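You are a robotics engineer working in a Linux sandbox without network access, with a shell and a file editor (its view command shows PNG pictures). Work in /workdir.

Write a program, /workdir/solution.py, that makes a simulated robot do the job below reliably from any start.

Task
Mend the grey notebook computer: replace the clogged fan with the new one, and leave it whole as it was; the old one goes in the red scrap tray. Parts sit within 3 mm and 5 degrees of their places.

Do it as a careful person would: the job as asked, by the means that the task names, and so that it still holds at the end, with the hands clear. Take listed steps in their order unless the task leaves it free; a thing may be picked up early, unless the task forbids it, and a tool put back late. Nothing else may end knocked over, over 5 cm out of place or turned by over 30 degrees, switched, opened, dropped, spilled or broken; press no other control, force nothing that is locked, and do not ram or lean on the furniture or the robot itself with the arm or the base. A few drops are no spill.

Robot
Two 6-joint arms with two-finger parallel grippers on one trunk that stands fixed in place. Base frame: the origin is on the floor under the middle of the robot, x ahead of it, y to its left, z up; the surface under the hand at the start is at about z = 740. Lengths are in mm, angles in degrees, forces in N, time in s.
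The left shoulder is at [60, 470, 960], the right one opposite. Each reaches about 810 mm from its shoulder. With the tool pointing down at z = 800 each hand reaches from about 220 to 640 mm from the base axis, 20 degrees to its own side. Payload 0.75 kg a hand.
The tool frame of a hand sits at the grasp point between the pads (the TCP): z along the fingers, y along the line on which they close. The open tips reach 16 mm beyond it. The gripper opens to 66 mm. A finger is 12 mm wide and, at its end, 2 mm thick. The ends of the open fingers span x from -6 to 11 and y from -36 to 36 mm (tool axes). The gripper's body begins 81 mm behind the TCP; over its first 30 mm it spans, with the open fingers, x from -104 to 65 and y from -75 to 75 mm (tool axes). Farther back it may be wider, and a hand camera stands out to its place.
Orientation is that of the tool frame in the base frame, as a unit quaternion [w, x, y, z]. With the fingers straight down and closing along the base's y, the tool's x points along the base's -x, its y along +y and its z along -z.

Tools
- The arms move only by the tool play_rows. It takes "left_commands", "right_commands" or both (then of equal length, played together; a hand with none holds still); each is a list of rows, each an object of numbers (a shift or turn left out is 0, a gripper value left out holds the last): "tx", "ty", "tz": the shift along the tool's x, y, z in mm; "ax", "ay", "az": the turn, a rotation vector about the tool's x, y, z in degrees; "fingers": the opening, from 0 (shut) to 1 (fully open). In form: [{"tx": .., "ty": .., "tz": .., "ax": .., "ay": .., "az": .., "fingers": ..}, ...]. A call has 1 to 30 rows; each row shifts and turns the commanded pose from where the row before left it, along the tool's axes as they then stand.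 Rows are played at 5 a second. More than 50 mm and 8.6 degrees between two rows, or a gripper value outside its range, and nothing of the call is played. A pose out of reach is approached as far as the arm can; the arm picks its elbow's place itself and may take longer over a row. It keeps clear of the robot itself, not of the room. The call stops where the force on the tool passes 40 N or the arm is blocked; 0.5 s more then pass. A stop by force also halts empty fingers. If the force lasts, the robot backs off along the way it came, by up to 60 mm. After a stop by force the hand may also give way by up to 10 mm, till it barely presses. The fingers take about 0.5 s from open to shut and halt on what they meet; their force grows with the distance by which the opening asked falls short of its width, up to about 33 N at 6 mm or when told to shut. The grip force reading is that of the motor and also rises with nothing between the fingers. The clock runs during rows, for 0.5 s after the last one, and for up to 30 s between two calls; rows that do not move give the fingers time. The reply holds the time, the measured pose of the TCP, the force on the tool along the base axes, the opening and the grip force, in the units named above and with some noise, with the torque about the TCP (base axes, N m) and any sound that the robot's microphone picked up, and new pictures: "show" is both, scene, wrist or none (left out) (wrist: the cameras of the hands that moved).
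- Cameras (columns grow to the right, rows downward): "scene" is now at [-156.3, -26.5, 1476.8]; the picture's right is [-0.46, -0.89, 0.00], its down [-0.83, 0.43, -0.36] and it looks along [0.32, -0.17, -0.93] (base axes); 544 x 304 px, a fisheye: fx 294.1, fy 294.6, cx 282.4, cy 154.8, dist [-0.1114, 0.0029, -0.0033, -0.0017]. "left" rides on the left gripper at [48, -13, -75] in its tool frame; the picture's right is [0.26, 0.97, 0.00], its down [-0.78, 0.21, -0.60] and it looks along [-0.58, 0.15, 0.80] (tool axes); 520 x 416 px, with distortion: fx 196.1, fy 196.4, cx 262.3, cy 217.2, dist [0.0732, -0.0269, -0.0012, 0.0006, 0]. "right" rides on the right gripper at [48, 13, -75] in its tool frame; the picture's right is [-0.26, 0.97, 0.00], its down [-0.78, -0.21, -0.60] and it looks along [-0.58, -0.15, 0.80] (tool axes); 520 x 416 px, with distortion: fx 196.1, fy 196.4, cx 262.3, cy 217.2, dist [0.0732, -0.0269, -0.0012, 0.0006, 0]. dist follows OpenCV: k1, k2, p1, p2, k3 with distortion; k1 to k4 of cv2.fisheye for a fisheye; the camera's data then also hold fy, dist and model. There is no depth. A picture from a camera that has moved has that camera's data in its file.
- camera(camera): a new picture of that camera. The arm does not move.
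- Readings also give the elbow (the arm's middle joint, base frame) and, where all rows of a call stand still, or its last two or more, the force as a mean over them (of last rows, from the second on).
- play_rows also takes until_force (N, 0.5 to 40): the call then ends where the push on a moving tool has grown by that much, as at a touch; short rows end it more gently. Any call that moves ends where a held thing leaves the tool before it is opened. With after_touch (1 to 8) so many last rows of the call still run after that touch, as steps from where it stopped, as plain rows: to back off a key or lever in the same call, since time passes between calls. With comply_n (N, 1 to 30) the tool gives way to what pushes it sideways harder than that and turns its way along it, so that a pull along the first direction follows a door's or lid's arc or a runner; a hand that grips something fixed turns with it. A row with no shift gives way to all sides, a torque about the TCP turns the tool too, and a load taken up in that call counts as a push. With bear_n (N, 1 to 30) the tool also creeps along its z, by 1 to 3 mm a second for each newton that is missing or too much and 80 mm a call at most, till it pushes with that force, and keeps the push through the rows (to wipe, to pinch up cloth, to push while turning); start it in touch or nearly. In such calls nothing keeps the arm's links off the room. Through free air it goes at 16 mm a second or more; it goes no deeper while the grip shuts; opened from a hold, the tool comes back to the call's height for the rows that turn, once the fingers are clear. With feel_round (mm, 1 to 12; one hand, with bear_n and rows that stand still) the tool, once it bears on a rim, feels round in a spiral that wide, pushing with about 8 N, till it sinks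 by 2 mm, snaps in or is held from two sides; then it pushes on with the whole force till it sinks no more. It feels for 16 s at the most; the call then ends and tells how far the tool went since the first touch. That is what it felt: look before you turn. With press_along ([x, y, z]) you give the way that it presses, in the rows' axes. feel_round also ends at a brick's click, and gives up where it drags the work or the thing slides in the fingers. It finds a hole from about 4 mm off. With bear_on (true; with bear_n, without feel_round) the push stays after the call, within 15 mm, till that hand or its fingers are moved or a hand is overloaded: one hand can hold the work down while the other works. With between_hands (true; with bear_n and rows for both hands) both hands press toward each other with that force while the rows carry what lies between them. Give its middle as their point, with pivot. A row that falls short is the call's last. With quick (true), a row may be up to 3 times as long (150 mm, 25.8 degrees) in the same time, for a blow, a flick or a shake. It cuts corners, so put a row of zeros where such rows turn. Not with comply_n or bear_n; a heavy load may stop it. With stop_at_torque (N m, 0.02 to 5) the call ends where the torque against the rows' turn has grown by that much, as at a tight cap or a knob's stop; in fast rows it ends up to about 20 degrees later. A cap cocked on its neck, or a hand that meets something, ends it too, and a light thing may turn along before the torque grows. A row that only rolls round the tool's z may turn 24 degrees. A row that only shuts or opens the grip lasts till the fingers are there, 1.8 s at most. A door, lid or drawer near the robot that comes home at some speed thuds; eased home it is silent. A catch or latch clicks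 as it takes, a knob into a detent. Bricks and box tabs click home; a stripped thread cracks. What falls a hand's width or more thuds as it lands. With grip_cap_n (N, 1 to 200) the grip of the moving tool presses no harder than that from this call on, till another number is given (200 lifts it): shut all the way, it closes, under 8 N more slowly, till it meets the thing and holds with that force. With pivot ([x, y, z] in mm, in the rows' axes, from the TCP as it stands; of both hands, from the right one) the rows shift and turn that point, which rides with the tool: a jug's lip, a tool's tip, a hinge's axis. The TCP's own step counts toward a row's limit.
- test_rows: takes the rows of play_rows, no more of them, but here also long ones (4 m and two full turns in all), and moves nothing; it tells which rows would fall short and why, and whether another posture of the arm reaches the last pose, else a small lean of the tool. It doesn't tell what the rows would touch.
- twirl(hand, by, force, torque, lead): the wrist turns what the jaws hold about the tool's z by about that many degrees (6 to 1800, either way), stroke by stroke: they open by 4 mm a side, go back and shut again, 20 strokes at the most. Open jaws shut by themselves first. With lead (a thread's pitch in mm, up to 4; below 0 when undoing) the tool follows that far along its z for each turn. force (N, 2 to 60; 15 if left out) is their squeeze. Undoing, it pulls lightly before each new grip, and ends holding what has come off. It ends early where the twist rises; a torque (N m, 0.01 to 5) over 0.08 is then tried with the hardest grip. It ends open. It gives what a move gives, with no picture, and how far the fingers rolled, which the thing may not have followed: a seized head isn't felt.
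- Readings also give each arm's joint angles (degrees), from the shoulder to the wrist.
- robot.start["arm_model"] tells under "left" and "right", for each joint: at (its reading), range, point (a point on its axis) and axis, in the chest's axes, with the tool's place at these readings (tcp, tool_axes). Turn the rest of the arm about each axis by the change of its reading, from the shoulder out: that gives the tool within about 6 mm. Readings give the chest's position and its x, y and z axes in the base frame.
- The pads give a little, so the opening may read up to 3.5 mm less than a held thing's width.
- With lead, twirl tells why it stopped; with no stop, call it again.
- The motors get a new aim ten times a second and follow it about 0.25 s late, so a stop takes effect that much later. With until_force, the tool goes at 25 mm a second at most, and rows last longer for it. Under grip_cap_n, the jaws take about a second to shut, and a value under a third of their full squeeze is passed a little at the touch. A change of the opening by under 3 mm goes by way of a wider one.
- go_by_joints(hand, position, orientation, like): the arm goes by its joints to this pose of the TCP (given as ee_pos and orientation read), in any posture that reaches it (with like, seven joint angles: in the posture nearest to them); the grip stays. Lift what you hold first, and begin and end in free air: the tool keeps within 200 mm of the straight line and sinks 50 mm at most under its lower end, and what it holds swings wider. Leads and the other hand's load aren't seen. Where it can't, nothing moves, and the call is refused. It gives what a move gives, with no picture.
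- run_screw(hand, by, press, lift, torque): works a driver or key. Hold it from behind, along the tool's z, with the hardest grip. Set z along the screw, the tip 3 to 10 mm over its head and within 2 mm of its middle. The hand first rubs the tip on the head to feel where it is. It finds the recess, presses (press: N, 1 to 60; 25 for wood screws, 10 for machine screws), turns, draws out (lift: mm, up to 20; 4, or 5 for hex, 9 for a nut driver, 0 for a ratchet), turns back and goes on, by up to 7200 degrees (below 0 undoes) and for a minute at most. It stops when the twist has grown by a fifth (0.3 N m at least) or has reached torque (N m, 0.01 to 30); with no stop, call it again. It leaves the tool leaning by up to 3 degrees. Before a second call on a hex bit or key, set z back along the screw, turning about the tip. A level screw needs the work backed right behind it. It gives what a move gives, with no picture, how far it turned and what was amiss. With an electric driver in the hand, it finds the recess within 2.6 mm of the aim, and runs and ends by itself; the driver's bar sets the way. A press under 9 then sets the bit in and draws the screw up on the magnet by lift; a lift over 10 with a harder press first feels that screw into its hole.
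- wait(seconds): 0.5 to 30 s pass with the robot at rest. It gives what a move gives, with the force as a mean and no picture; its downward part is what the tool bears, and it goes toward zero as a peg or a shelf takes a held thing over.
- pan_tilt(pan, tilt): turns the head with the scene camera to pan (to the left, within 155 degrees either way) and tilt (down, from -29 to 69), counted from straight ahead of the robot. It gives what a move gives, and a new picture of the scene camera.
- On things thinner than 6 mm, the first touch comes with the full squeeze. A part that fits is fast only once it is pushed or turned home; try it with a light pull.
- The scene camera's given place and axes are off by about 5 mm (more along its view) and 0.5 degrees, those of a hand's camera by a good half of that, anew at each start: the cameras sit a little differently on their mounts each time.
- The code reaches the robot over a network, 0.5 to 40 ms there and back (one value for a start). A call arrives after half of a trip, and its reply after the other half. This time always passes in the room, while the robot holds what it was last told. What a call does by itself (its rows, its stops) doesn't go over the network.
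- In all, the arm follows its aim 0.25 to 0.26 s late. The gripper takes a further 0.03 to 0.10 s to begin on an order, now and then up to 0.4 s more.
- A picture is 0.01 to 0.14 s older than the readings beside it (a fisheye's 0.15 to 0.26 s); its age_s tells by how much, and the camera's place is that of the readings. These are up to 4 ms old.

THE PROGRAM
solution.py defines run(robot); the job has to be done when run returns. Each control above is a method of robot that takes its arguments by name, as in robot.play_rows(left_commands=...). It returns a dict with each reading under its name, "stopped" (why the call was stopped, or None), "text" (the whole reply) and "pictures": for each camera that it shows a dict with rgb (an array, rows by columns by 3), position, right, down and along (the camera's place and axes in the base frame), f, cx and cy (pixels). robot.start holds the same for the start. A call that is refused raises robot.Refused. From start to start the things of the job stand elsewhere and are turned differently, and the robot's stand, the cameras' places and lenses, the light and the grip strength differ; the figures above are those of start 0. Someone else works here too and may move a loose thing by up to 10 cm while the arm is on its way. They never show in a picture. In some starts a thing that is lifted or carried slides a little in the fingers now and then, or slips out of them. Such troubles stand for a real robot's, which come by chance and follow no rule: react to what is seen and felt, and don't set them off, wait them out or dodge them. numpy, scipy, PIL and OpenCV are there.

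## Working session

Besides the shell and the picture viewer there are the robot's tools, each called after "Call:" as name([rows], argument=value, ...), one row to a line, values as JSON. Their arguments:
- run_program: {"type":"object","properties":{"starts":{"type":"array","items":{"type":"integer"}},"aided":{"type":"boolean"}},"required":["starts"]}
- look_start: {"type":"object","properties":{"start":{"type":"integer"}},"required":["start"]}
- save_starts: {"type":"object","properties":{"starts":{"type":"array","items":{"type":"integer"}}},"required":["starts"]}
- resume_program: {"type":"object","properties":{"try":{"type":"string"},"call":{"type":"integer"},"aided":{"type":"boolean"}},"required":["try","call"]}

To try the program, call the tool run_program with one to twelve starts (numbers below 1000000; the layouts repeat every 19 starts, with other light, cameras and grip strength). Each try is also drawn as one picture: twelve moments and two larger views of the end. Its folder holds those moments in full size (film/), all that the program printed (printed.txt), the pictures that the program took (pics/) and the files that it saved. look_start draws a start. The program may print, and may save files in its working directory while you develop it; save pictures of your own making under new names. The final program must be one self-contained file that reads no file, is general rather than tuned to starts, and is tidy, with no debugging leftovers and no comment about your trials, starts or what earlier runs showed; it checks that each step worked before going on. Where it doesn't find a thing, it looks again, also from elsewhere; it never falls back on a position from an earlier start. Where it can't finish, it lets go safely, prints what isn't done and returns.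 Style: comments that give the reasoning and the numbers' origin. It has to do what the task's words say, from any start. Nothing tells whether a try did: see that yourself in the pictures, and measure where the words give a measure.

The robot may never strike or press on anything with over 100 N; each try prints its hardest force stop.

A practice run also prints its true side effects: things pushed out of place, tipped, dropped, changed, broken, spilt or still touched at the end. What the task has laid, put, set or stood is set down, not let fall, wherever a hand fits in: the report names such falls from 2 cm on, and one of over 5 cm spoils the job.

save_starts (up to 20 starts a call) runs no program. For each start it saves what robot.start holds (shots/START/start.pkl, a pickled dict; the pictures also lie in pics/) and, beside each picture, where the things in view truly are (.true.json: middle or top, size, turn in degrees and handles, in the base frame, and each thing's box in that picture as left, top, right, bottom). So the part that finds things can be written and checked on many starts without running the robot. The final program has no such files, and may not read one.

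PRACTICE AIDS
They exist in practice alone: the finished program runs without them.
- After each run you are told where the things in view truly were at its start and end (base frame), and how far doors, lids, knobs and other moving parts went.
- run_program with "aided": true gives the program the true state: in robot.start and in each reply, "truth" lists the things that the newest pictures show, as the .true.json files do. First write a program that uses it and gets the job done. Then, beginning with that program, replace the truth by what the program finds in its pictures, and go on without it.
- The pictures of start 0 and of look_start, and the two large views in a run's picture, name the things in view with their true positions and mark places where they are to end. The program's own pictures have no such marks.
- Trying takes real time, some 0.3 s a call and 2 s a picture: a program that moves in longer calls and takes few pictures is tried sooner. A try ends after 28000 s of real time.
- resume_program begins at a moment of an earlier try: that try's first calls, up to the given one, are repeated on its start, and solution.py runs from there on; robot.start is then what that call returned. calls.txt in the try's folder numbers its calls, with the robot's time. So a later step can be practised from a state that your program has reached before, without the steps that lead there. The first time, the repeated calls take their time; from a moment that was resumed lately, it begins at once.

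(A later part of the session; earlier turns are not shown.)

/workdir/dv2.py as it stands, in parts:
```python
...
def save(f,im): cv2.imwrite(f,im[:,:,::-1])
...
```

View /workdir/runs/032_start100/film.png

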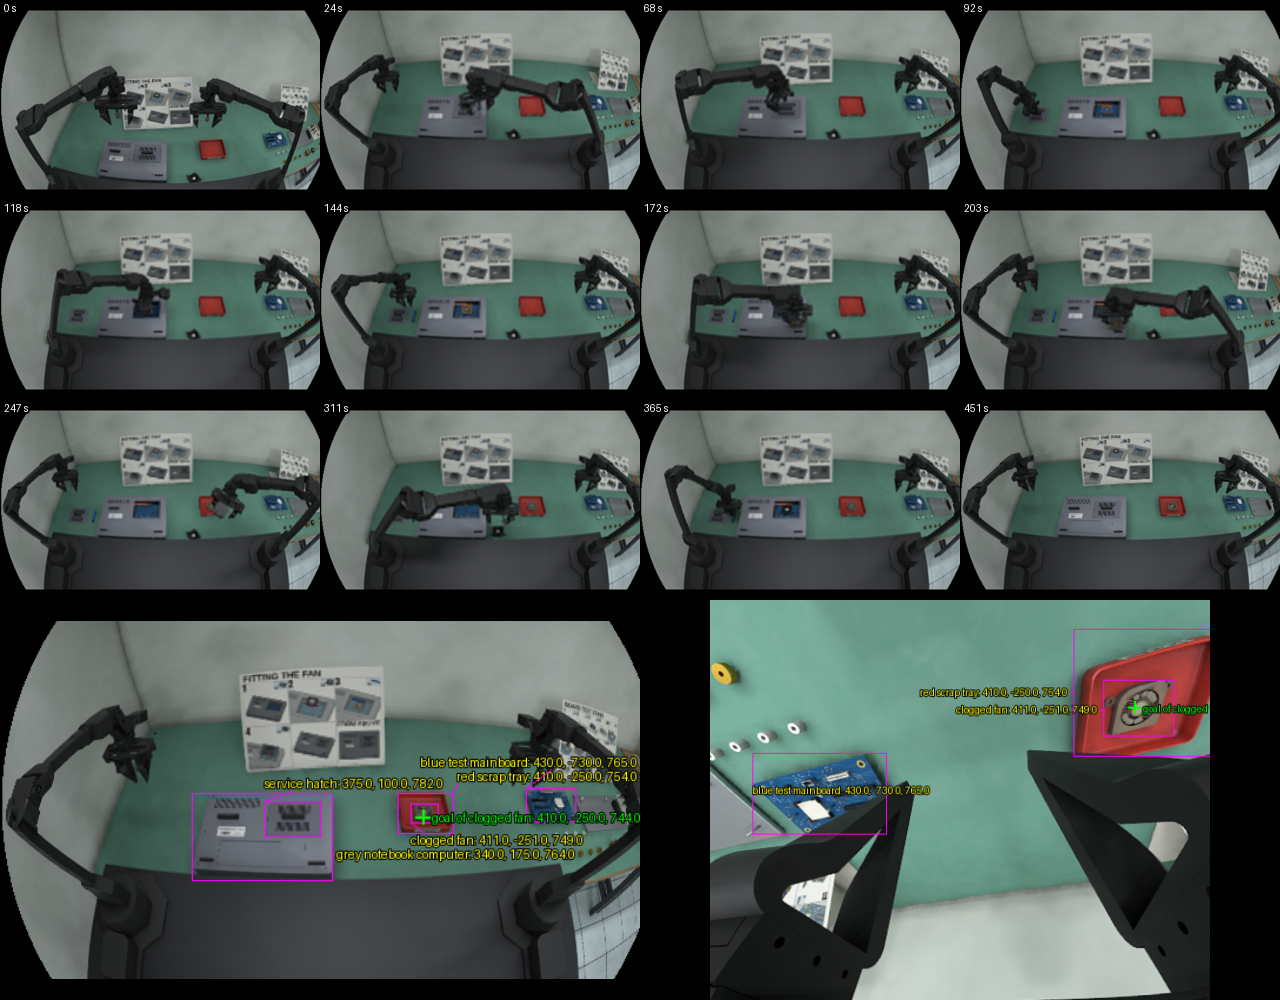

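```bash
cd /workdir; sed -n 420,900p solution.py
```

```text
    shape.box(-100.0, -90.5, -158.1, -118.4, 2.9, 1, drop=2.9)
    shape.box(29.4, 40.9, 71.2, 130.4, 8.8, 1, drop=8.8)
    return shape.plus(Shape().box(-53.1, 53.1, -67.0, 67.0, 0, 1), BAY)


def hatch_shape():
    shape = Shape().box(-5.8, 5.8, -29.9, 29.9, 12.3, 1, drop=9.3)  # the rib that it is lifted by
    for y in span(40.12, 5.35):
        shape.slot(12.8, 40.4, y, 3).slot(-40.4, -12.8, y, 3)
    return shape


def clamp_shape():
    shape = Shape()
    for side in (-1, 1):
        shape.path([(4.8 * side, -26 * side, 10.3), (4.8 * side, 26 * side, 10.3)], -1, BLUE,
                   every=3, drop=9)
        shape.arc(0, 33 * side, 10, 5.9, -1, 90 * side - 105, 90 * side + 105, plane=BLUE,
                  every=1.5, drop=8.3)
    return shape


def fan_shapes(sense, plane):
    """The round end with the two ears that go over the pins, and the square outlet end at +x."""
    wall = dict(sense=sense, plane=plane, every=3, drop=11)
    ears = Shape().path([(-26.7, 11.5, 11), (-26.7, -11.5, 11)], ends=0.8, **wall)
    ears.arc(-11.4, 11.5, 11, 15.3, start=125, end=180, **wall)
    ears.arc(-11.4, -11.5, 11, 15.3, start=180, end=235, **wall)
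    for side in (-1, 1):
        ears.arc(-16, 33 * side, 2.6, 5.6, sense, 90 * side - 110, 90 * side + 110, plane=plane,
                 every=2, drop=2.6)
    outlet = Shape()
    corners = (-8, -26.8, 11), (26.8, -26.8, 11), (26.8, 26.8, 11), (-8, 26.8, 11)
    for side in zip(corners, corners[1:]):
        outlet.path(side, ends=0.8, **wall)
    return ears, outlet


def finger_shape(width):
    """The three edges of each dark finger that stand out against the room, in the tool's frame."""
    shape = Shape()
    for side in (-1, 1):
        for ends, out, every in (([(9.29, 3.43, 13), (13.69, 12.02, -8)], (1, 1, 0), 2.3),
                                 ([(-2.04, 0.31, 12), (-18.93, 4.96, -35)], (-1, -1, 0), 3.1),
                                 ([(7, 0.06, 15.63), (1, 0.06, 15.63)], (0, -1, 1), 1.2)):
            shape.path(np.add(ends, [0, width / 2, 0]) * [1, side, 1], 1, every=every,
                       outward=np.multiply(out, [1, side, 1]))
    return shape


def finger_solids(width):
    """Each finger as two convex pieces, from three cross-sections."""
    solids = []
    for side in (-1, 1):
        end, middle, root = (grid(xs, side * (width / 2 + np.array(ys)), zs) for xs, ys, zs in (
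            ((-2, 10), (0.3, 2.5), [16]), ((-19, 20), (5, 23), [-35]), ((-23, 27), (7, 27), [-43, -78])))
        solids += [np.vstack([end, middle]), np.vstack([middle, root])]
    return solids


# The underside of the hand's body, in the tool's frame; the camera stands 11 mm proud of it.
HAND_BODY = np.vstack([grid((-104, -20, 65), (-75, 0, 75), [-81]), grid([65], (-25, 25), [-70])])
# The open hand as test_rows takes it: the fingers' ends, the rails they run on, motor and camera.
HAND_OUTLINE = np.vstack([grid((-2, 10), (-36, 36), [16]), grid((-14, 18), (-75, 75), (-81, -111)),
                          grid([-29], (-30, 30), (-81, -111)), grid([63], (-25, 25), (-70, -111))])


class Thing:
    """A loose thing, and where it was last seen.

    size is its box. alike is the turn after which it looks the same. rim is an outline that
    shows only on the green mat; it helps to find the thing but not to measure it.
    """

    def __init__(self, name, shape, size, alike, rim=Shape()):
        self.name, self.shape, self.size, self.alike = name, shape, np.array(size, float), alike
        self.sought = shape.plus(rim)
        self.corners = grid((-0.5, 0.5), (-0.5, 0.5), (0, 1)) * size
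        self.blocks = [self.size]  # the boxes that fingers have to keep out of
        self.pose = None
        self.lost = False  # whether it has to be found anew
        self.not_at = []   # where a closer look did not bear out a sighting from afar

    def looks_right(self, view, pose):
        """Whether what fits the shape at this pose is this thing, and not one of the same shape."""
        return True


class Part(Thing):
    """A thing that is taken up.

    width is what the fingers span and opening how wide they come. They end at tip_height over its
    base, at one of holds: an x, a y and the yaw of the hand. seat is its place in the notebook,
    and lead how far over that it first meets pins or rim.
    """

    def __init__(self, name, shape, size, alike, width, opening, tip_height, holds, seat, lead, **more):
        super().__init__(name, shape, size, alike, **more)
        self.width, self.opening, self.tip_height, self.holds = width, opening, tip_height, holds
        self.seat, self.lead = seat, lead
        self.narrow = width + 8  # the least opening that the arm's errors allow
        # Grips that serve only to draw it along, with the width that they span and their opening.
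        # Close beside a wall the hand has to cant, since the fingers' backs slope by 22 degrees.
        self.tugs = [(self.grip(*hold, cant=cant), width, self.narrow)
                     for cant, hold in product((12, -12, 24, -24), holds)]
        self.bad_grips = []  # the grips that have failed on it where it now lies
        self.seated = False  # whether it has been seen in its seat since it was last taken

    def grip(self, x, y, yaw, lean=0, cant=0):
        """The tool's pose in the part's frame. It leans about the line on which the fingers close,
        so that both pads stay level, and cants across it. The lowest corner of the fingers' ends,
        12 mm wide and 2 mm thick, keeps tip_height."""
        height = self.tip_height + np.abs(np.sin(np.radians([lean, cant]))) @ [6, self.narrow / 2 + 2]
        return flat(x, y, height, yaw) @ turn(x=cant, y=lean) @ DOWN @ shift(*-TIP)


class Fan(Part):
    """The clogged fan is dusty all over; the new one is nearly black, with a white hub."""

    def __init__(self, name, dusty):
        self.dusty = dusty
        ears, outlet = fan_shapes(-1, TAN) if dusty else fan_shapes(1, GREY)
        shape = ears.arc(0, 0, 10.8, 21.1, 1, every=5 if dusty else 3)  # with the intake
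        if dusty:
            shape, rim = shape.plus(outlet), Shape()
        else:  # its outlet end is lost against the bay's black wall
            shape, rim = shape.arc(0, 0, 10.5, 7.2, -1, every=1.5), outlet
        # Across the middle, or as far beside it as the sides run straight and the ears allow.
        holds = [*grid((0, 12, 20), [0], (0, 180)), *grid([0], (0, 8, -8), (90, -90))]
        super().__init__(name, shape, (54, 78, 11), 360, width=54, opening=66, tip_height=2.5,
                         holds=holds, seat=shift(43, -75, -25), lead=17, rim=rim)
        # It is drawn by an ear, 11 mm wide. 3 mm beyond the ear's middle the fingers clear the
        # housing, and they can turn toward its round end.
        self.tugs = [(self.grip(-16, 36 * side, yaw + skew * side), 11, 24)
                     for skew, side, yaw in product((10, 30, -10), (1, -1), (90, -90))]

    def looks_right(self, view, pose):
        rings = (Shape().arc(0, 0, 11, radius, 1, every=2).table[:, :3] for radius in (24, 3))
        housing, hub = (np.median(sample(view.grey, view.pixels(apply(inv(view.pose) @ pose, ring))))
                        for ring in rings)
        return (housing > 0.38 * hub) == self.dusty  # it is about 0.8 with dust and 0.2 without


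# ------------------------------------------------------------------ moving an arm

class Trouble(Exception):
    """A step did not work; it is begun anew from a fresh look."""


# Each hand camera in its tool's frame, as the pictures' data give it.
MOUNTS = {'left': step([48.36, -12.89, -74.49, -31.15, -23.98, 72.43]),
          'right': step([48.31, 12.68, -75.53, -25.69, -33.37, 100.79])}
REACH = 588.0  # shoulder to wrist; the stretched arm has 606 and is hard to steer
STAND = 182.0  # test_rows lets no part of the hand come nearer than x = 179 to the robot's stand
# Friction lets each joint rest this far to either side of where its load alone would put it.
# These are a little under what the readings show, so that making up for them never overshoots.
PLAY = np.array([0.13, 1.0, 0.28, 0.08, 0.2, 0.1])
STIFFNESS = np.array([5.9, 5.9, 5.9, 0.7, 0.7, 0.7])  # N m for each degree that a joint is held back
DRAG = 2.5  # what friction alone reads as, in newtons, while the hand goes down


class Arm:
    """One arm. Its poses are true ones: the joints' readings plus the offsets that pictures show."""

    def __init__(self, robot, side):
        self.robot, self.side = robot, side
        self.sign = 1 if side == 'left' else -1
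        self.offsets = np.zeros(6)
        self.mount = MOUNTS[side]
        self.sag = np.array([0, 1.1, 0.4, 0, -0.1, 0])  # the middle of each joint's play; moves correct it
        self.aim = None              # the joints as commanded; rows are relative, so it is tracked
        self.part = self.held = None  # what the hand holds, and its pose in the tool's frame
        self.latched = False          # whether the last sound of a catch was that of its taking
        self.read(robot.start)

    def read(self, reply):
        pose = shift(*reply[self.side + '_ee_pos'])
        pose[:3, :3] = Rotation.from_quat(np.roll(reply[self.side + '_orientation'], -1)).as_matrix()
        self.q = joints_for(self.sign, pose)  # finer than the joints' own readings
        self.width = reply[self.side + '_width']
        self.force = reply[self.side + '_contact_force'][2]
        heard = str(reply.get('heard'))
        if 'snap' in heard or 'pop' in heard:
            self.latched = heard.rfind('snap') > heard.rfind('pop')
        if self.part:
            self.part.pose = self.pose @ self.held
            if self.width < self.part.width - 5:  # the pads give by 3.5 mm at the most
                self.part = None

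    @property
    def pose(self):
        return tool_pose(self.sign, self.q + self.offsets)

    def joints(self, pose):
        return joints_for(self.sign, pose) - self.offsets

    def overhang(self, pose):
        """By how much the hand, as the robot reckons it, or its load would be too near the stand."""
        points = apply(tool_pose(self.sign, self.joints(pose)), HAND_OUTLINE)
        if self.part:
            points = np.vstack([points, apply(pose @ self.held, self.part.corners)])
        return max(0, STAND - points[:, 0].min())

    def bottom(self, pose):
        """The height of the lowest corner of the held part, or of the fingers' ends, at this pose."""
        return apply(pose @ self.held, self.part.corners)[:, 2].min() if self.part else apply(pose, TIP)[2]

    def strain(self, pose):
        """How ill a pose suits the arm: 0 to about 2, or infinite where it is out of reach."""
        q = self.joints(pose)
        stretch = length(wrist_of(self.sign, pose))
        # The wrist's joints end at 126 and 175 degrees; near 0 its first and last line up.
        if stretch > REACH or not 18 < q[4] < 118 or abs(q[3]) > 80 or abs(q[5]) > 165:
            return np.inf
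        return np.inf if self.overhang(pose) else max(0, stretch - 565) / 15 + abs(q[5]) / 300

    def within_reach(self, pose):
        """This pose, drawn toward the shoulder as far as need be."""
        wrist = wrist_of(self.sign, pose)
        return shift(*wrist[:2] * min(0, (REACH - 15) / length(wrist) - 1)) @ pose

    def row(self, start, end):
        six = six_of(inv(tool_pose(self.sign, start)) @ tool_pose(self.sign, end))
        return dict(zip(('tx', 'ty', 'tz', 'ax', 'ay', 'az'), map(float, six)))

    def allowed(self, pose):
        """Whether the robot lets the hand come down to this pose, clear of its own body."""
        above = self.joints(self.within_reach(shift(40, 0, 130) @ pose))
        high = joints_for(self.sign, shift(z=max(0, 930 - self.pose[2, 3])) @ tool_pose(self.sign, self.aim))
        way = [self.aim, *np.linspace(high, above, 5), self.joints(pose)]
        rows = [self.row(a, b) for a, b in zip(way, way[1:])]
        return 'fall short' not in self.robot.test_rows(**{self.side + '_commands': rows})['text']

    def jump(self, pose):
        """Go by the joints. That takes an absolute pose, so afterwards the command is known."""
        aim = self.joints(pose)
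        pose = tool_pose(self.sign, aim)
        self.read(self.robot.go_by_joints(
            hand=self.side, position=pose[:3, 3].tolist(), like=np.insert(aim, 2, 0).tolist(),
            orientation=np.roll(Rotation.from_matrix(pose[:3, :3]).as_quat(), 1).tolist()))
        self.aim = aim

    def play(self, aims, opening=None, rest=1):
        """Command these joint values in turn, then stand still for some rows."""
        rows, part = [], self.part
        for aim in aims:
            whole = np.array(list(self.row(self.aim, aim).values()))
            way = np.linspace(self.aim, aim, 2 + int(max(length(whole[:3]) / 45, length(whole[3:]) / 8)))
            rows += [self.row(a, b) for a, b in zip(way, way[1:])]
            self.aim = aim
        rows += [{} for _ in range(rest)]
        if opening is not None:
            rows[0]['fingers'] = opening / 66
        for first in range(0, len(rows), 30):
            reply = self.robot.play_rows(**{self.side + '_commands': rows[first:first + 30]})
            self.read(reply)
            if part is not self.part:
                self.regain(f'the {part.name} slipped from the fingers')
            if reply['stopped']:
                self.regain(f"the {self.side} arm was stopped: {reply['stopped']}")
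        if np.abs(self.q - self.aim).max() > 6:  # twice what sag and a firm push come to
            self.regain(f'the {self.side} arm fell short')

    def regain(self, why):
        """After a stop the command is unknown: go straight up into free air, and set it anew."""
        for _ in range(8):
            if apply(self.pose, TIP)[2] < TOP + 25:
                row = dict(zip(('tx', 'ty', 'tz'), map(float, 7 * self.pose[2, :3])))
                self.read(self.robot.play_rows(**{self.side + '_commands': [row] * 3}))
        self.aim = self.q - self.sag
        self.jump(self.within_reach(shift(z=10) @ self.pose))
        raise Trouble(why)

    def steer(self, pose, pace=30.0, opening=None):
        """Command a straight line to pose, about pace mm a row, making up for the joints' play."""
        if length(wrist_of(self.sign, pose)) > REACH + 10:
            raise Trouble(f'the {self.side} arm does not reach so far')
        start, begin, goal = self.pose, self.q, self.joints(pose)
        way = pose[:3, 3] - start[:3, 3]
        count = 1 + int(1.3 * max(length(way) / pace, np.abs(goal - begin)[3:].max() / 6))
        aims, lag, mark, sense = [], begin - self.aim, begin, np.zeros(6)
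        for share in (1 - np.cos(np.pi * np.arange(1, count + 1) / count)) / 2:  # eased: no overshoot
            # The tool turns as it would by its joints, so never through the wrist's stop. That
            # tips what a leaning hand holds, so the hand goes higher by as much as it dips.
            there = tool_pose(self.sign, begin + share * (goal - begin) + self.offsets)
            there[:3, 3] = start[:3, 3] + share * way
            dip = (1 - share) * self.bottom(start) + share * self.bottom(pose) - self.bottom(there)
            q = self.joints(shift(self.overhang(there), 0, max(0, dip)) @ there)
            turning = np.abs(q - mark) > 0.07  # less is the readings' noise
            sense = np.where(turning, np.sign(q - mark), sense)
            mark = np.where(turning, q, mark)
            play = PLAY * [1, length(wrist_of(self.sign, there)[:2]) / 450, 1, 1, 1, 1]  # grows with load
            due = np.where(sense != 0, self.sag - sense * play, lag)
            if not aims and np.abs(due - lag).max() > 0.8:
                aims.append(begin - due)  # the shoulder turns back: take up its play before setting off
            aims.append(q - due)
        self.play(aims, opening)
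        if abs(self.force) < 7:  # a load would pass for sag
            lag = self.q - self.aim
            at_edge = (self.q - begin) * sense > 0.15
            self.sag = np.where(at_edge, lag + sense * play, np.clip(self.sag, lag - play, lag + play))

    def move(self, pose, pace=30.0, opening=None, within=7.0):
        """Steer to pose until the TCP is within so many mm of it, seen from above."""
        for _ in range(5):
            self.steer(pose, pace, opening)
            high = self.pose[2, 3] - pose[2, 3]
            if abs(high) < 4:
                if length(self.pose[:2, 3] - pose[:2, 3]) < within:
                    return
                pose = shift(z=min(high, 0)) @ pose  # rising by a little would stir up all the play

    def rise(self, height, pace=30.0):
        """Go straight up until the fingers' ends are at this height."""
        up = height - apply(self.pose, TIP)[2]
        if up > 4:
            self.move(self.within_reach(shift(z=up) @ self.pose), pace)

    def press(self, more):
        """Press straight down by so many newtons more. To command a lower place would not do:
        the soft joints would push the work sideways about as hard as downward."""
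        here = tool_pose(self.sign, self.q)[2, 3]
        sinks = np.array([here - tool_pose(self.sign, self.q + e)[2, 3] for e in np.eye(6)])
        levers = sinks / np.radians(1) / 1000  # in metres
        self.play([self.aim + more * levers / STIFFNESS])

    def relax(self):
        """Command the joints to where they are, so that nothing springs when the fingers open.
        A catch lets go as soon as a gripping hand eases off, so on it a light push is kept."""
        if not self.latched:
            self.play([self.q - self.sag])
        elif self.force > 15:
            self.press(12 - self.force)

    def lower(self, pose, depth=0.0, push=5.0, stride=2.0, guided=-np.inf):
        """Feel down to pose and up to depth beyond it, until the hand bears push newtons or a
        catch takes. Below the height guided, pins or a rim lead the hand, and steering against them
        would only wind it up."""
        for _ in range(60):
            height = self.pose[2, 3] - pose[2, 3]
            if self.force - DRAG > push or self.latched or height + depth < 0.7:
                break
            down = min(stride, height + depth)
            if self.force - DRAG > 3.5:
                self.press(4)
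            elif height < guided:
                self.play([self.aim + self.joints(shift(z=-down) @ self.pose) - self.q])
            else:
                self.steer(shift(z=height - down) @ pose)

    def fingers(self, opening):
        self.play([], opening, rest=4)


# ------------------------------------------------------------------ the job

TRAVEL = 835.0  # for empty fingers: 45 mm over the highest thing on the bench
CARRY = 798.0   # for a carried part's base: 11 mm over the notebook's tall foot
TRIES = 8       # for each step; a slip, a moved thing and a poor grip can all come in one
BENCH = grid(np.arange(150, 850, 5), np.arange(-550, 850, 5), [TABLE]).reshape(140, -1, 3)  # a map's cells


def apart(a, b):
    """How far two poses lie apart, seen from above."""
    return length(a[:2, 3] - b[:2, 3])


def level(pose, height):
    return flat(pose[0, 3], pose[1, 3], height, yaw_of(pose))


class Job:
    def __init__(self, robot):
        self.robot = robot
        self.left, self.right = self.arms = Arm(robot, 'left'), Arm(robot, 'right')
        self.notebook, self.notebook_shape = None, notebook_shape()
        self.notebook_lost = False
        self.scene, self.scene_error = None, np.eye(4)  # the newest overview, and how its camera is off
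        self.mat = None  # which cells of BENCH it shows bare
        # Hatch and clamp are held across their rib and bar, with 11 mm to spare on either side,
        # and the fingers end 1.5 mm over the plate and 2.5 mm over the fan.
        across = (0, 0, 90), (0, 0, -90)
        self.hatch = Part('service hatch', hatch_shape(), (106, 134, 13), 180, width=12, opening=34,
                          tip_height=4.5, holds=across, seat=BAY @ shift(z=-3), lead=3,
                          rim=Shape().box(-53, 53, -67, 67, 3, 1, plane=GREEN, drop=3))
        self.hatch.blocks = np.array([(106, 134, 3), (12, 60, 13)])  # plate and rib
        self.clamp = Part('fan clamp', clamp_shape(), (12, 78, 10), 180, width=10, opening=32,
                          tip_height=2.5, holds=across, seat=shift(27, -75, -14), lead=6)
        self.old_fan, self.new_fan = Fan('clogged fan', dusty=True), Fan('new fan', dusty=False)
        self.tray = Thing('scrap tray', Shape().box(-61, 61, -71, 71, 28, -1, plane=RED, every=5, drop=28),
                          (122, 142, 28), 180)
        self.parts = self.hatch, self.clamp, self.old_fan, self.new_fan
        self.things = *self.parts, self.tray

    # -------------------------------------------------------------- seeing

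    def fit_mount(self, arm, picture):
        """Find how the camera really sits on the hand, from the fingers that it sees. Its given
        place is off by about 3 mm and 0.3 degrees; three times that is searched."""
        view = View(picture)
        guesses = grid(span(9, 3), span(6, 2), span(9, 3), [0], [0], [0])
        fit = search(view, finger_shape(arm.width), lambda d: inv(step(d) @ MOUNTS[arm.side]),
                     (3, 3, 4, 0.3, 0.3, 0.3), view.free, guesses)
        arm.mount = step(fit.values) @ MOUNTS[arm.side]
        return fit.share > 0.85

    def picture(self, camera):
        return self.robot.camera(camera=camera)['pictures'][camera]

    def look(self, arm, spread=0.5):
        """Take a hand's picture. The notebook in it shows where the hand truly is; view.sure tells
        whether it did. spread is by how many degrees the joints' offsets may have changed."""
        view = View(self.picture(arm.side))
        view.free = view.cover(inv(arm.mount), finger_solids(arm.width), 2)
        free = view.cover(inv(arm.pose @ arm.mount), [apply(thing.pose, thing.corners)
                                                      for thing in self.things if thing.pose is not None])

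        def pose_of(d):
            return inv(tool_pose(arm.sign, arm.q + arm.offsets + d) @ arm.mount) @ self.notebook

        fit = refine(view, self.notebook_shape, pose_of, [spread] * 6, free)
        # The bay's stepped rim can hold a fit some mm off its place, so any but a near perfect
        # one has to stand up to a search. The wrist's offsets change most.
        dice = np.random.default_rng(0)
        for width in (1, 2, 1.5):
            if fit.count >= 40 and fit.share < 0.92:
                guesses = dice.normal(size=(3000, 6)) * [0.6, 0.4, 0.5, 1, 0.8, 1] * spread * width
                other = search(view, self.notebook_shape, pose_of, [spread] * 6, free, guesses)
                if other.count >= 40 and other.share > fit.share + 0.04:
                    fit = other
        view.sure = fit.count >= 40 and fit.share > 0.65  # fewer pieces may all lie on one line
        if view.sure:
            arm.offsets = arm.offsets + fit.values
        elif fit.count >= 80 and fit.share < 0.45:
            self.notebook_lost = True
            raise Trouble('the notebook is not where it was')
        view.pose = arm.pose @ arm.mount
        return view

    def overview(self):
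        """Take the scene camera's picture, with both arms out of its way."""
        for arm in self.arms:
            self.park(arm)
        self.scene = View(self.picture('scene'))
        self.scene.pose = self.scene.pose @ self.scene_error
        at = self.scene.pixels(apply(inv(self.scene.pose), BENCH))
        green = sample(self.scene.planes[GREEN], at) / (sample(self.scene.level, at) + 1)
        # The green mat is most of the bench. The robot's stand hides it up to about x = 250.
        self.mat = (green > np.percentile(green, 75) / 2) | (BENCH[..., 0] < 255)

    def best_fit(self, view, shape, poses, spread, looks_right=lambda view, pose: True):
        """The best fit that starts from one of these poses, and the pose that it ends at."""
        best = Fit(None, 0, 0.0), None
        for pose in poses:
            fit = refine(view, shape, lambda d: inv(view.pose) @ pose @ step(d), spread, view.free,
                         reaches=(6, 4, 3, 2, 2))
            if fit.merit > best[0].merit and looks_right(view, pose @ step(fit.values)):
                best = fit, pose @ step(fit.values)
        return best

    def find_notebook(self):
        """Find the notebook in the overview; what lies in or on it has gone with it."""
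        shape = self.notebook_shape
        if self.notebook is None or apart(self.hatch.pose, self.notebook @ BAY) < 5:
            shape = shape.plus(self.hatch.shape, self.hatch.seat)
        for pan in (0, 25, -25):
            self.robot.pan_tilt(pan=pan, tilt=52)
            self.robot.wait(seconds=2)  # for the head to come to rest
            self.overview()
            poses = scan(self.scene, shape, self.scene.free, (400, 50 + 8 * pan, TOP), 300, 3)
            fit, pose = self.best_fit(self.scene, shape, poses, (5, 5, 0.01, 0.01, 0.01, 5))
            if fit.share > 0.4:  # no more is asked, since this camera does not resolve the slots
                break
        else:
            raise Trouble('the notebook is not in sight')
        for part in self.parts:
            if part.pose is not None and TABLE + 8 < part.pose[2, 3] < TOP + 8:
                part.pose = level(pose, TOP) @ inv(self.notebook) @ part.pose
        self.notebook, self.notebook_lost = level(pose, TOP), False

    def survey(self):
```

```bash
cd /workdir; sed -n 900,1428p solution.py
```

```text
    def survey(self):
        """Find the things, and how far the cameras and each arm's joints are off their readings."""
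        for arm in self.arms:
            known = self.fit_mount(arm, self.robot.start['pictures'][arm.side])
            if arm.aim is None:
                arm.jump(self.rest(arm))
            for yaw in (0, 40, -40):
                if not known:
                    self.go_over(arm, self.rest(arm) @ turn(z=yaw))
                    known = self.fit_mount(arm, self.picture(arm.side))
        self.find_notebook()
        first = self.notebook
        self.hatch.pose = first @ self.hatch.seat
        seen = []  # two postures for each arm, with the wrist rolled far between them
        for arm, x, y, yaw in ((self.right, -50, -190, 90), (self.right, -40, -130, 20),
                               (self.left, -40, 100, 0), (self.left, -20, -60, 70)):
            self.go_over(arm, arm.within_reach(first @ flat(x, y, 110, yaw) @ DOWN))
            if self.look(arm, spread=2).sure:
                seen.append((arm, arm.q, inv(arm.pose) @ first))
        if {arm for arm, _, _ in seen} != set(self.arms):
            raise Trouble('a hand camera does not find the notebook')

        # The scene camera's error has gone into the offsets, where it would mislead the arms far
        # from the notebook. So share it out: the shoulders and elbows read truer than the wrists.
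        def misses(x):
            offsets = dict(zip(self.arms, (x[:6], x[6:12])))
            notebook = first @ flat(x[12], x[13], 0, x[14])
            gaps = [six_of(inv(notebook) @ tool_pose(arm.sign, q + offsets[arm]) @ pose)
                    for arm, q, pose in seen]
            return np.r_[x / ([1, 0.4, 0.5, 2, 1.5, 2.5] * 2 + [8, 8, 0.7]),
                         np.ravel(np.divide(gaps, [2, 2, 2, 0.4, 0.4, 0.4]))]

        x = least_squares(misses, np.zeros(15)).x
        self.left.offsets, self.right.offsets = x[:6], x[6:12]
        self.notebook = first @ flat(x[12], x[13], 0, x[14])
        for part in (self.hatch, self.clamp, self.old_fan):
            part.pose = self.notebook @ part.seat
        view = self.scene  # its given place is off by about 5 mm and 0.5 degrees
        fit = search(view, self.notebook_shape, lambda d: inv(view.pose @ step(d)) @ self.notebook,
                     (6, 6, 9, 0.6, 0.6, 0.6), view.free, grid(span(16, 4), span(16, 4), *[[0]] * 4))
        view.pose, self.scene_error = view.pose @ step(fit.values), self.scene_error @ step(fit.values)
        self.seek(self.new_fan)
        self.seek(self.tray)

    def see(self, view, thing, radius):
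        """Find a thing in a hand's picture, within radius of where it was. It may lie askew."""
        poses = [thing.pose, *scan(view, thing.sought, view.free, thing.pose[:3, 3], radius, 6)]
        spread = 5, 5, 5, 3, 3, 10  # about two steps of the scan
        fit, pose = self.best_fit(view, thing.shape, poses, spread, thing.looks_right)
        if thing.alike == 360 and 0 < fit.share < 0.87:  # a fan's hub and intake fit at any turn
            poses = [pose @ turn(z=yaw) for yaw in range(0, 360, 10)]
            fit, pose = self.best_fit(view, thing.shape, poses, spread, thing.looks_right)
        if fit.share < 0.55 or fit.count < 0.3 * len(thing.shape.table):
            return False
        # Hatch and clamp look the same either way round, but are to go back as they were.
        thing.pose = pose @ turn(z=thing.alike * round(yaw_of(inv(pose) @ thing.pose) / thing.alike))
        thing.lost, thing.not_at = False, []
        return True

    def sight(self, view, thing, middle, radius, share):
        """Pick a thing out from afar, on the bench or on or in the notebook."""
        poses = [pose for height in (TABLE, TOP - 25, TOP)
                 for pose in scan(view, thing.sought, view.free, (*middle, height), radius, 8)
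                 if all(apart(pose, other) > 30 for other in thing.not_at)
                 and abs(self.ground(pose[:3, 3]) - height) < 7]
        fit, pose = self.best_fit(view, thing.sought, poses, (5, 5, 2, 2, 2, 10), thing.looks_right)
        if fit.share < share or fit.count < 0.6 * len(thing.sought.table):
            return False
        thing.pose = pose
        return True

    def seek(self, thing):
        """Look for a thing all over the bench: in the newest overview, where more is asked after
        each false sighting, then with the hands' cameras, whose views from 190 mm up overlap."""
        if self.sight(self.scene, thing, (400, 50), 480, 0.55 + 0.1 * len(thing.not_at)):
            return
        for x, y in ((300, -130), (300, 130), (300, -330), (300, 330), (430, -130), (430, 130), (300, 530)):
            arm = self.left if y > 0 else self.right
            self.go_over(arm, arm.within_reach(shift(x, y, 930) @ DOWN))
            if self.sight(self.look(arm), thing, (x - 20, y), 180, 0.7):
                return
        raise Trouble(f'the {thing.name} is not in sight')

    def find(self, thing):
        """See a thing from close by, with the nearer hand; if it has gone, seek it."""
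        for _ in range(4):
            x, y, _ = thing.pose[:3, 3]
            z = self.ground([x, y, 0])
            thing.pose = level(thing.pose, min(z + 11, thing.pose[2, 3]))
            # Over the notebook the left hand is preferred, since it does the fitting.
            arm = self.left if y > (-40 if z > TABLE else 30) else self.right
            for height, radius in ((90, 60), (170, 130)):  # someone may have moved it by 100 mm
                self.go_over(arm, arm.within_reach(shift(max(x, 265), y, z + height) @ DOWN))
                if self.see(self.look(arm), thing, radius):
                    return
            thing.not_at.append(thing.pose)
            self.overview()
            self.seek(thing)
        raise Trouble(f'the {thing.name} is not in sight')

    def see_held(self, arm, view):
        """Measure how the part sits in the hand. The pads keep it midway between them and square
        to them, but it can slide along them and swing about the line on which they close."""
        part, held = arm.part, arm.held

        def held_at(d):
            return shift(*TIP) @ step(d) @ shift(*-TIP) @ held

        fit = search(view, part.shape, lambda d: inv(arm.mount) @ held_at(d), (5, 1, 4, 1, 5, 1.5), view.free,
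                     grid(span(24, 2), [0], span(6, 2), [0], span(24, 4), [0]))
        # A part that has swung far is not held level again, lest the hand's body come down first.
        # Setting it down swings it back.
        if fit.share < 0.55 or apply(inv(held_at(fit.values)), HAND_BODY)[:, 2].min() < 8:
            return False
        arm.held = held_at(fit.values)
        part.pose = arm.pose @ arm.held
        return True

    def see_seated(self, view, part):
        """Whether a part is in its seat, a little more strictly than the task's 3 mm and 5 degrees."""
        seen = self.see(view, part, 12)
        miss = np.abs(six_of(inv(self.notebook @ part.seat) @ part.pose))
        part.seated = seen and length(miss[:2]) < 2.5 and miss[2] < 3 and miss[5] < 4
        return part.seated

    def in_tray(self, part):
        """A fan's middle comes no nearer than half its 54 mm to the tray's walls."""
        return (np.abs(six_of(inv(self.tray.pose) @ part.pose)[:3]) < (35, 45, 20)).all()

    # -------------------------------------------------------------- choosing places and grips

    def ground(self, points, without=None):
        """The height of what lies under these points; with a part given, other loose things count."""
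        points = np.asarray(points, float)

        def inside(pose, x, y):
            return (np.abs(apply(inv(pose), points)[..., :2]) < (x, y)).all(-1)

        height = np.where(inside(self.notebook, 122, 175), TOP, TABLE)
        height = np.where(inside(self.notebook @ BAY, 48, 62), TOP - 25, height)
        if without:
            wall = inside(self.tray.pose, 62, 72) & ~inside(self.tray.pose, 54, 64)
            height = np.where(wall, TABLE + 28, height)
            for x, y, half in ((27, -42, (3, 3)), (27, -108, (3, 3)), (80, -75, (7, 62))):  # pins, heat sink
                height = np.maximum(height, inside(self.notebook @ shift(x, y), *half) * (TOP - 8))
            for part in self.parts:
                if part is not without and part.pose[2, 3] < without.pose[2, 3] + 5:
                    for x, y, z in part.blocks:
                        height = np.maximum(height, inside(part.pose, x / 2, y / 2) * (part.pose[2, 3] + z))
        return height

    def cramped(self, part, pose, opening=None):
        """How deep the hand, at this pose and up to 3 mm beside it, would reach into other things.
        A pin may stand between an open finger and the part, so the fingers' way in counts too."""
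        end, middle = np.split(finger_solids(opening or part.opening)[0], 2)
        edges = np.linspace(end, middle, 12)
        finger = np.linspace(edges[:, :2], edges[:, 2:], 6).reshape(-1, 3)
        finger = np.vstack([finger + [0, inward, 0] for inward in (-3, 1.5, 6)])
        points = apply(pose, np.vstack([finger, finger * [1, -1, 1], HAND_BODY]))
        return max(0.0, np.max(self.ground(points, part) - points[:, 2]))

    def clutter(self):
        """A map of how far each cell lies within something that is none of the job's things, such
        as the leaflet or the wall. One overview does not tell their heights."""
        known = self.ground(BENCH) > TABLE
        for thing in self.things:
            known |= np.linalg.norm(BENCH - thing.pose[:3, 3], axis=-1) < length(thing.size) / 2
        # From the head, the notebook's 38 mm of height hide about as much of the mat behind it.
        return 5 * distance_transform_edt(~self.mat & (5 * distance_transform_edt(~known) > 45))

    def grips(self, arm, part, start, goal, awkward=False):
        """The grips by which this arm can take the part from start to goal, with their costs.
        Awkward ones are off its middle, lean far, open narrowly, or come skew and turn it."""
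        holds, leans, skews = part.holds, (0, 10, -10, 20, -20, 30, -30, 40, -40), (0, 12, -12)
        if not awkward:
            holds, leans, skews = [hold for hold in holds if not any(hold[:2])], leans[:7], skews[:1]
        if part.alike == 360 and any(apart(pose, self.notebook @ part.seat) < 4 and pose[2, 3] < TOP - 15
                                     for pose in (start, goal)):
            # In its seat a fan has the heat sink at its outlet and the pins close beside the
            # fingers, and the camera must see its ears.
            holds, leans, skews = holds[:1], leans[:3], skews[:1]
        clutter = self.clutter()
        found = []
        for (x, y, yaw), lean, skew in product(holds, leans, skews):
            grip = part.grip(x, y, yaw + skew, lean)
            cost = (abs(lean) + abs(skew) + np.hypot(x, y)) / 10 + 0.5 * (yaw != holds[0][2])
            cost += 2 * sum(abs(grip[:3, 1] @ bad[:3, 1]) > 0.7 for bad in part.bad_grips)
            for pose, opening in ((start @ grip, part.narrow if awkward else None), (goal @ grip, None)):
                cost += arm.strain(pose)
                if cost == np.inf:
                    break
                cells = (apply(pose, HAND_BODY) - BENCH[0, 0])[:, 1::-1] / 5
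                cost += 3 * self.cramped(part, pose, opening) + sample(clutter, cells).max() / 10
            else:
                found.append((cost, grip))
        return sorted(found, key=lambda option: option[0])

    def choose_grip(self, arm, part, goal, awkward=False):
        """The best grip that the robot allows, or None. A cost of 7 is a hand that leans 30
        degrees at the end of its reach, or whose fingers may just touch something."""
        for cost, grip in self.grips(arm, part, part.pose, goal, awkward)[:10]:
            if cost < (30 if awkward else 7):
                self.park(self.other(arm))
                if arm.allowed(part.pose @ grip) and arm.allowed(goal @ grip):
                    return grip
        return None

    def room(self, part):
        """A map of how far each cell of the bench is from anything but this part."""
        free = self.mat | (np.linalg.norm(BENCH - part.pose[:3, 3], axis=-1) < length(part.size) / 2 + 10)
        return 5 * distance_transform_edt(free & (self.ground(BENCH, part) == TABLE))

    def parking(self, part):
        """Where to lay a part that goes back later: beyond the notebook's left end, the clamp
        alongside it and the hatch farther out. At x = 350 the hand still stands upright so near
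        its shoulder, and keeps well clear of the back of the bench."""
        y, yaw = (345, 0) if part is self.hatch else (225, 90)
        wish = [350, apply(self.notebook, [0, y, 0])[1], TABLE]
        footprint = np.abs(apply(turn(z=yaw), part.size)[:2]) // 10 * 2 + 1
        room = cv2.erode(self.room(part), np.ones(footprint.astype(int), np.uint8))
        cost = np.linalg.norm(BENCH - wish, axis=-1) + 10 * np.maximum(0, 30 - room)
        return flat(*BENCH.reshape(-1, 3)[np.argmin(cost + 1e4 * (BENCH[..., 0] < 350))], yaw)

    def places(self, part):
        """Where a part can lie for a moment: on the bench, or on the battery beside the bay."""
        self.overview()
        # At the height of the notebook's edge each finger is 18 mm thick; the rest is for the arm's error.
        need = max(part.opening / 2 + 25, length(part.size) / 2)
        return [*BENCH[(self.room(part) > need) & (BENCH[..., 0] >= 265)],
                *apply(self.notebook, grid([-60], np.arange(-125, 0, 5), [0]))]

    def relay(self, part, taker, goal):
        """An arm, its grip and a place at which it can lay the part down for taker to bring to goal,
        or None. Both arms reach only a narrow strip along y = 0, which the notebook may cover."""
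        places = self.places(part)
        shoulders = SHOULDER[:2] * [[1, 1], [1, -1]]
        places.sort(key=lambda p: max(545, np.linalg.norm(p[:2] - shoulders, axis=1).max())
                    + abs(p[0] - 290) / 10 + abs(p[1]) / 20 + (p[2] - TABLE) / 4)
        spaced = []
        for place in places:
            if len(spaced) < 4 and all(length(place - other) > 20 for other in spaced):
                spaced.append(place)
        for awkward in (False, True):
            options = []
            for (rank, place), yaw in product(enumerate(spaced), (0, 30, -30, 60, -60, 90, -90)):
                pose = flat(*place, yaw_of(self.notebook) + yaw)
                onward = self.grips(taker, part, pose, goal)
                for arm in self.arms:
                    there = self.grips(arm, part, part.pose, pose, awkward) if onward else []
                    if there:
                        cost = there[0][0] + onward[0][0] + rank / 4 + abs(yaw) / 90
                        options.append((cost, arm, pose, onward[0][1]))
            for _, arm, pose, onward in sorted(options, key=lambda option: option[0])[:8]:
                grip = self.choose_grip(arm, part, pose, awkward) if taker.allowed(pose @ onward) else None
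                if grip is not None:
                    return arm, grip, pose
        return None

    # -------------------------------------------------------------- handling

    def other(self, arm):
        return self.right if arm is self.left else self.left

    def rest(self, arm):
        return shift(360, 470 * arm.sign, 960) @ DOWN

    def park(self, arm):
        if arm.part:
            self.carry(arm, flat(*self.rest(arm)[:3, 3], yaw_of(arm.part.pose)))
        elif apart(arm.pose, self.rest(arm)) > 30:
            arm.rise(TRAVEL)
            arm.steer(self.rest(arm), pace=40)

    def go_over(self, arm, pose, opening=66):
        """Bring an empty hand to a pose from above, with the other arm out of the way."""
        self.park(self.other(arm))
        if apart(arm.pose, pose) > 25 or abs(yaw_of(inv(arm.pose) @ pose)) > 15:
            arm.rise(TRAVEL)
            up = max(0, TRAVEL - apply(pose, TIP)[2])
            arm.steer(arm.within_reach(shift(z=up) @ pose), pace=40, opening=opening)
        if length(arm.pose[:3, 3] - pose[:3, 3]) > 10 or abs(arm.width - opening) > 3:
            arm.steer(pose, opening=opening)

    def pinch(self, arm, part, grip, width, opening, depth=0.0):
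        """Come down on the part, looking twice on the way, and shut the fingers on it where it is
        this wide. Returns how much higher than planned they are."""
        for back, radius in ((60, 40), (20, 12)):
            before = part.pose
            self.go_over(arm, before @ grip @ shift(z=-back), max(opening, 32))  # 32 mm to see between
            if not self.see(self.look(arm), part, radius):
                raise Trouble(f'the {part.name} is not where it was')
            if apart(before, part.pose) > radius or abs(yaw_of(inv(before) @ part.pose)) > 15:
                raise Trouble(f'the {part.name} has moved')
        pose = part.pose
        if tilt_of(pose) < 6:  # so little is the fit's own error, as is a height some mm under the ground
            pose = level(pose, np.clip(self.ground(pose[:3, 3]), pose[2, 3], pose[2, 3] + 4))
        part.bad_grips.append(grip)  # until it has held
        arm.move(shift(z=12) @ pose @ grip, opening=opening, within=1.5)
        arm.latched = False
        arm.lower(pose @ grip, depth, stride=3.5)
        high = arm.pose[2, 3] - (pose @ grip)[2, 3]
        if high > 3:
            raise Trouble(f'the fingers met something over the {part.name}')
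        arm.fingers(0)
        if abs(arm.width + 1 - width) > 3:  # the pads give by about 1 mm
            arm.fingers(opening)
            raise Trouble(f'the grip on the {part.name} failed')
        part.bad_grips = []
        return high

    def take(self, arm, part, grip):
        """Grip the part and lift it off its pins or out of its catches."""
        opening = part.narrow if self.cramped(part, part.pose @ grip) > 3 else part.opening
        high = self.pinch(arm, part, grip, part.width, opening)
        skew = (yaw_of(grip) + 45) % 90 - 45  # the pads have turned the part square to them
        arm.part, arm.held, part.seated = part, inv(flat(0, 0, high, -skew) @ grip), False
        if arm.overhang(arm.pose):  # draw it out from under the stand's edge
            arm.steer(shift(arm.overhang(arm.pose), 0, 4) @ arm.pose, pace=5)
        arm.rise(apply(arm.pose, TIP)[2] + part.lead + 6, pace=5)

    def tug(self, part):
        """Draw a part that no grip fits, as under the stand's edge or close beside the notebook,
        along the bench into the open. There is so little to hold that the fingers touch the bench."""
        start = level(part.pose, TABLE)
        ways = [place - start[:3, 3] for place in self.places(part) if place[2] == TABLE]
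        if not ways or part.pose[2, 3] > TABLE + 6:
            return
        way = min(ways, key=length)
        for arm, (grip, width, opening) in product(self.arms, part.tugs):
            if (all(arm.strain(pose) + self.cramped(part, pose, opening) < 2
                    for pose in (start @ grip, shift(*way) @ start @ grip)) and arm.allowed(start @ grip)):
                self.pinch(arm, part, shift(z=-part.tip_height) @ grip, width, opening, depth=5)
                arm.relax()
                arm.steer(shift(*way + [0, 0, 3]) @ arm.pose, pace=6)
                arm.fingers(opening)
                arm.rise(TABLE + 25, pace=8)
                part.pose = shift(*way) @ start
                raise Trouble(f'the {part.name} had to be drawn into the open')

    def carry(self, arm, goal, height=CARRY):
        """Carry the held part low over the bench until it is above goal."""
        if arm.part.pose[2, 3] < CARRY - 4:
            arm.move(arm.within_reach(level(arm.part.pose, CARRY) @ inv(arm.held)))
        arm.steer(level(goal, height) @ inv(arm.held))

    def let_go(self, arm):
        part, arm.part = arm.part, None
        arm.relax()
        arm.fingers(part.opening)
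        arm.rise(apply(arm.pose, TIP)[2] + part.size[2] + 12, pace=8)

    def set_down(self, arm, goal):
        """Feel the held part down onto a level place, let go, and see that it lies there."""
        part = arm.part
        if self.cramped(part, goal @ inv(arm.held)) > 6:  # 3 mm that a grip may start with, 3 of error
            raise Trouble(f'the hand has no room where the {part.name} is to go')
        arm.move(shift(z=12) @ goal @ inv(arm.held))
        arm.lower(goal @ inv(arm.held), depth=15)
        if part.pose[2, 3] > goal[2, 3] + 8:  # twice the arm's error, and less than any part is high
            raise Trouble(f'something lies where the {part.name} is to go')
        self.let_go(arm)
        if not self.see(self.look(arm), part, 20) or apart(part.pose, goal) > 20 or tilt_of(part.pose) > 8:
            raise Trouble(f'the {part.name} does not lie where it was put')

    def lay(self, arm, goal):
        self.carry(arm, goal)
        self.see_held(arm, self.look(arm))
        self.set_down(arm, goal)

    def lay_aside(self, arm):
        """Free the hand at the nearest level place."""
        part, was = arm.part, arm.part.pose
        for place in sorted(self.places(part), key=lambda place: length(place[:2] - was[:2, 3]))[::4]:
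            goal = flat(*place, yaw_of(was))
            pose = goal @ inv(arm.held)
            if arm.strain(pose) < 1 and self.cramped(part, shift(z=2) @ pose) == 0 and arm.allowed(pose):
                return self.lay(arm, goal)
        raise Trouble(f'there is no room for the {part.name}')

    def lay_in_tray(self, arm):
        self.carry(arm, self.tray_floor(), TABLE + 46)  # 18 mm over its rim
        view = self.look(arm)
        self.see_held(arm, view)
        view.free = view.cover(inv(arm.mount) @ arm.held, [arm.part.corners])
        if not self.see(view, self.tray, 130):
            self.tray.lost = True
            raise Trouble('the tray is not where it was')
        self.carry(arm, self.tray_floor(), TABLE + 46)
        self.set_down(arm, self.tray_floor())

    def tray_floor(self):
        return flat(*self.tray.pose[:2, 3], TABLE + 4, yaw_of(self.notebook))

    def seat(self, arm):
        """Lower the held part into its place in the notebook, and press a catch home. Returns
        the picture that shows it there."""
        part = arm.part
        goal = self.notebook @ part.seat
        catch = part is not self.new_fan
        self.carry(arm, goal)
        self.see_held(arm, self.look(arm))
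        # Pins and rim leave 1 mm of play all round, so further tries are spaced by about that.
        for x, y in ((0, 0), (0, 0), (1.2, 0), (-1.2, 0), (0, 1.2), (0, -1.2)):
            arm.move(shift(z=part.lead + 9) @ goal @ inv(arm.held))
            seen = self.see_held(arm, self.look(arm))
            end = shift(x, y) @ goal @ inv(arm.held)
            if not seen or self.cramped(part, end) > 2:
                raise Trouble(f'the {part.name} has slid too far in the fingers')
            arm.move(shift(z=part.lead + 5) @ end, within=0.7)
            arm.lower(end, depth=6, push=7, stride=1.5, guided=part.lead - 1)
            for _ in range(8):  # a catch needs less than 20 N
                if catch and not arm.latched and arm.force < 24 and part.pose[2, 3] < goal[2, 3] + 2.5:
                    arm.press(4)
            if arm.latched if catch else part.pose[2, 3] < goal[2, 3] + 2.5:
                break
            arm.relax()
        else:
            raise Trouble(f'the {part.name} does not go into its place')
        self.let_go(arm)
        view = self.look(arm)
        if not self.see_seated(view, part) or (catch and not arm.latched):
            raise Trouble(f'the {part.name} does not sit fast in its place')
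        return view

    # -------------------------------------------------------------- the steps

    def fetch(self, part, arm, goal):
        """Have this arm take the part so that it can bring it to goal. Where it cannot, one of
        the arms first moves the part to a place where it can."""
        grip = self.choose_grip(arm, part, goal)
        if grip is None:
            relay = self.relay(part, arm, goal)
            if relay is None:
                self.tug(part)
                raise Trouble(f'no hand can take the {part.name} where it lies')
            helper, grip, place = relay
            self.take(helper, part, grip)
            self.lay(helper, place)
            grip = self.choose_grip(arm, part, goal)
        if grip is None:
            raise Trouble(f'the {part.name} still lies ill for the {arm.side} hand')
        self.take(arm, part, grip)

    def take_off(self, part):
        place = self.parking(part)
        self.fetch(part, self.left, place)
        self.lay(self.left, place)

    def scrap(self, part):
        if self.in_tray(part) and self.choose_grip(self.right, part, self.tray_floor()) is None:
            return  # it has slipped into the tray, too near a wall for the fingers
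        self.fetch(part, self.right, self.tray_floor())
        self.lay_in_tray(self.right)

    def put_in(self, part):
        self.fetch(part, self.left, self.notebook @ part.seat)
        return self.seat(self.left)

    def clamp_fan(self, clamp):
        """The clamp snaps on just as well over a fan that has meanwhile left its pins. If so, both
        are fitted anew."""
        if not self.new_fan.seated:
            if clamp.seated:
                self.take_off(clamp)
            self.find(self.new_fan)
            self.put_in(self.new_fan)
        view = self.put_in(clamp)
        view.free = view.cover(inv(view.pose) @ clamp.pose, [clamp.corners], 1)
        if not self.see_seated(view, self.new_fan):
            raise Trouble('the new fan has left its pins')

    def check_tray(self, part):
        """Someone else works here too, and the tray and what lies in it are loose."""
        self.find(self.tray)
        self.find(part)
        if not self.in_tray(part):
            self.scrap(part)

    def recover(self):
        """After a trouble: empty the hands, and find again whatever is no longer where it was."""
        if self.notebook_lost:
            self.find_notebook()
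        for arm in self.arms:
            if arm.part:
                self.lay_aside(arm)
        for thing in self.things:
            if thing.lost:
                self.find(thing)

    def attempt(self, action, *parts):
        for _ in range(TRIES):
            try:
                self.recover()
                action(*parts)
                return True
            except (Trouble, self.robot.Refused) as trouble:
                print('Again:', trouble)
                for part in parts:
                    part.lost = True
        return False

    def withdraw(self):
        """Set down whatever is still held, right where the hand is, and take the hands away."""
        for arm in self.arms:
            if arm.part:
                arm.lower(arm.pose, depth=90)
                self.let_go(arm)
            self.park(arm)


def run(robot):
    job = Job(robot)
    steps = [('find the things', job.survey),
             ('take off the hatch', job.take_off, job.hatch),
             ('take off the fan clamp', job.take_off, job.clamp),
             ('put the clogged fan in the tray', job.scrap, job.old_fan),
             ('fit the new fan', job.put_in, job.new_fan),
             ('clamp the new fan', job.clamp_fan, job.clamp),
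             ('refit the hatch', job.put_in, job.hatch),
             ('see that the clogged fan is still in the tray', job.check_tray, job.old_fan)]
    while steps and job.attempt(*steps[0][1:]):
        del steps[0]
    for _ in range(3):
        try:
            job.withdraw()
            break
        except (Trouble, robot.Refused) as trouble:
            print('Again:', trouble)
    print('Not done: ' + '; '.join(step[0] for step in steps) if steps else 'Done.')
```

```bash
cd /workdir; cat > /tmp/m.py <<'E'
import glob,sys
from PIL import Image, ImageDraw
run=sys.argv[1]; starts=list(map(int,sys.argv[2].split(',')))
back=dict(a.split(':') for a in sys.argv[3].split(',')) if len(sys.argv)>3 else {}
W,H=400,320
M=Image.new('RGB',(W*4,H*((len(starts)+3)//4))); E=Image.new('RGB',(520*3,290*((len(starts)+2)//3)))
for i,s in enumerate(starts):
    d=f'runs/{run}_start{s}'
    L=sorted(glob.glob(d+'/pics/*_left.png'))
    p=L[-int(back.get(str(s),6))]
    im=Image.open(p).convert('RGB').crop((130,60,410,284)).resize((W,H),Image.LANCZOS)
    ImageDraw.Draw(im).text((4,4),f'{s} {p.split("/")[-1]}',fill=(255,255,0))
    M.paste(im,(i%4*W,i//4*H))
    f=sorted(glob.glob(d+'/film/*.png'))[-1]
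    im=Image.open(f).convert('RGB').resize((520,290))
    ImageDraw.Draw(im).text((4,4),f'{s}',fill=(255,255,0))
    E.paste(im,(i%3*520,i//3*290))
M.save('/tmp/bay.png'); E.save('/tmp/end.png')
E
python /tmp/m.py 032 100,101,102,103,104,105,106,107,108,109,110,111; cmp solution.py runs/032_start100/solution.py && echo "same file as tried"
```

```text
same file as tried
```

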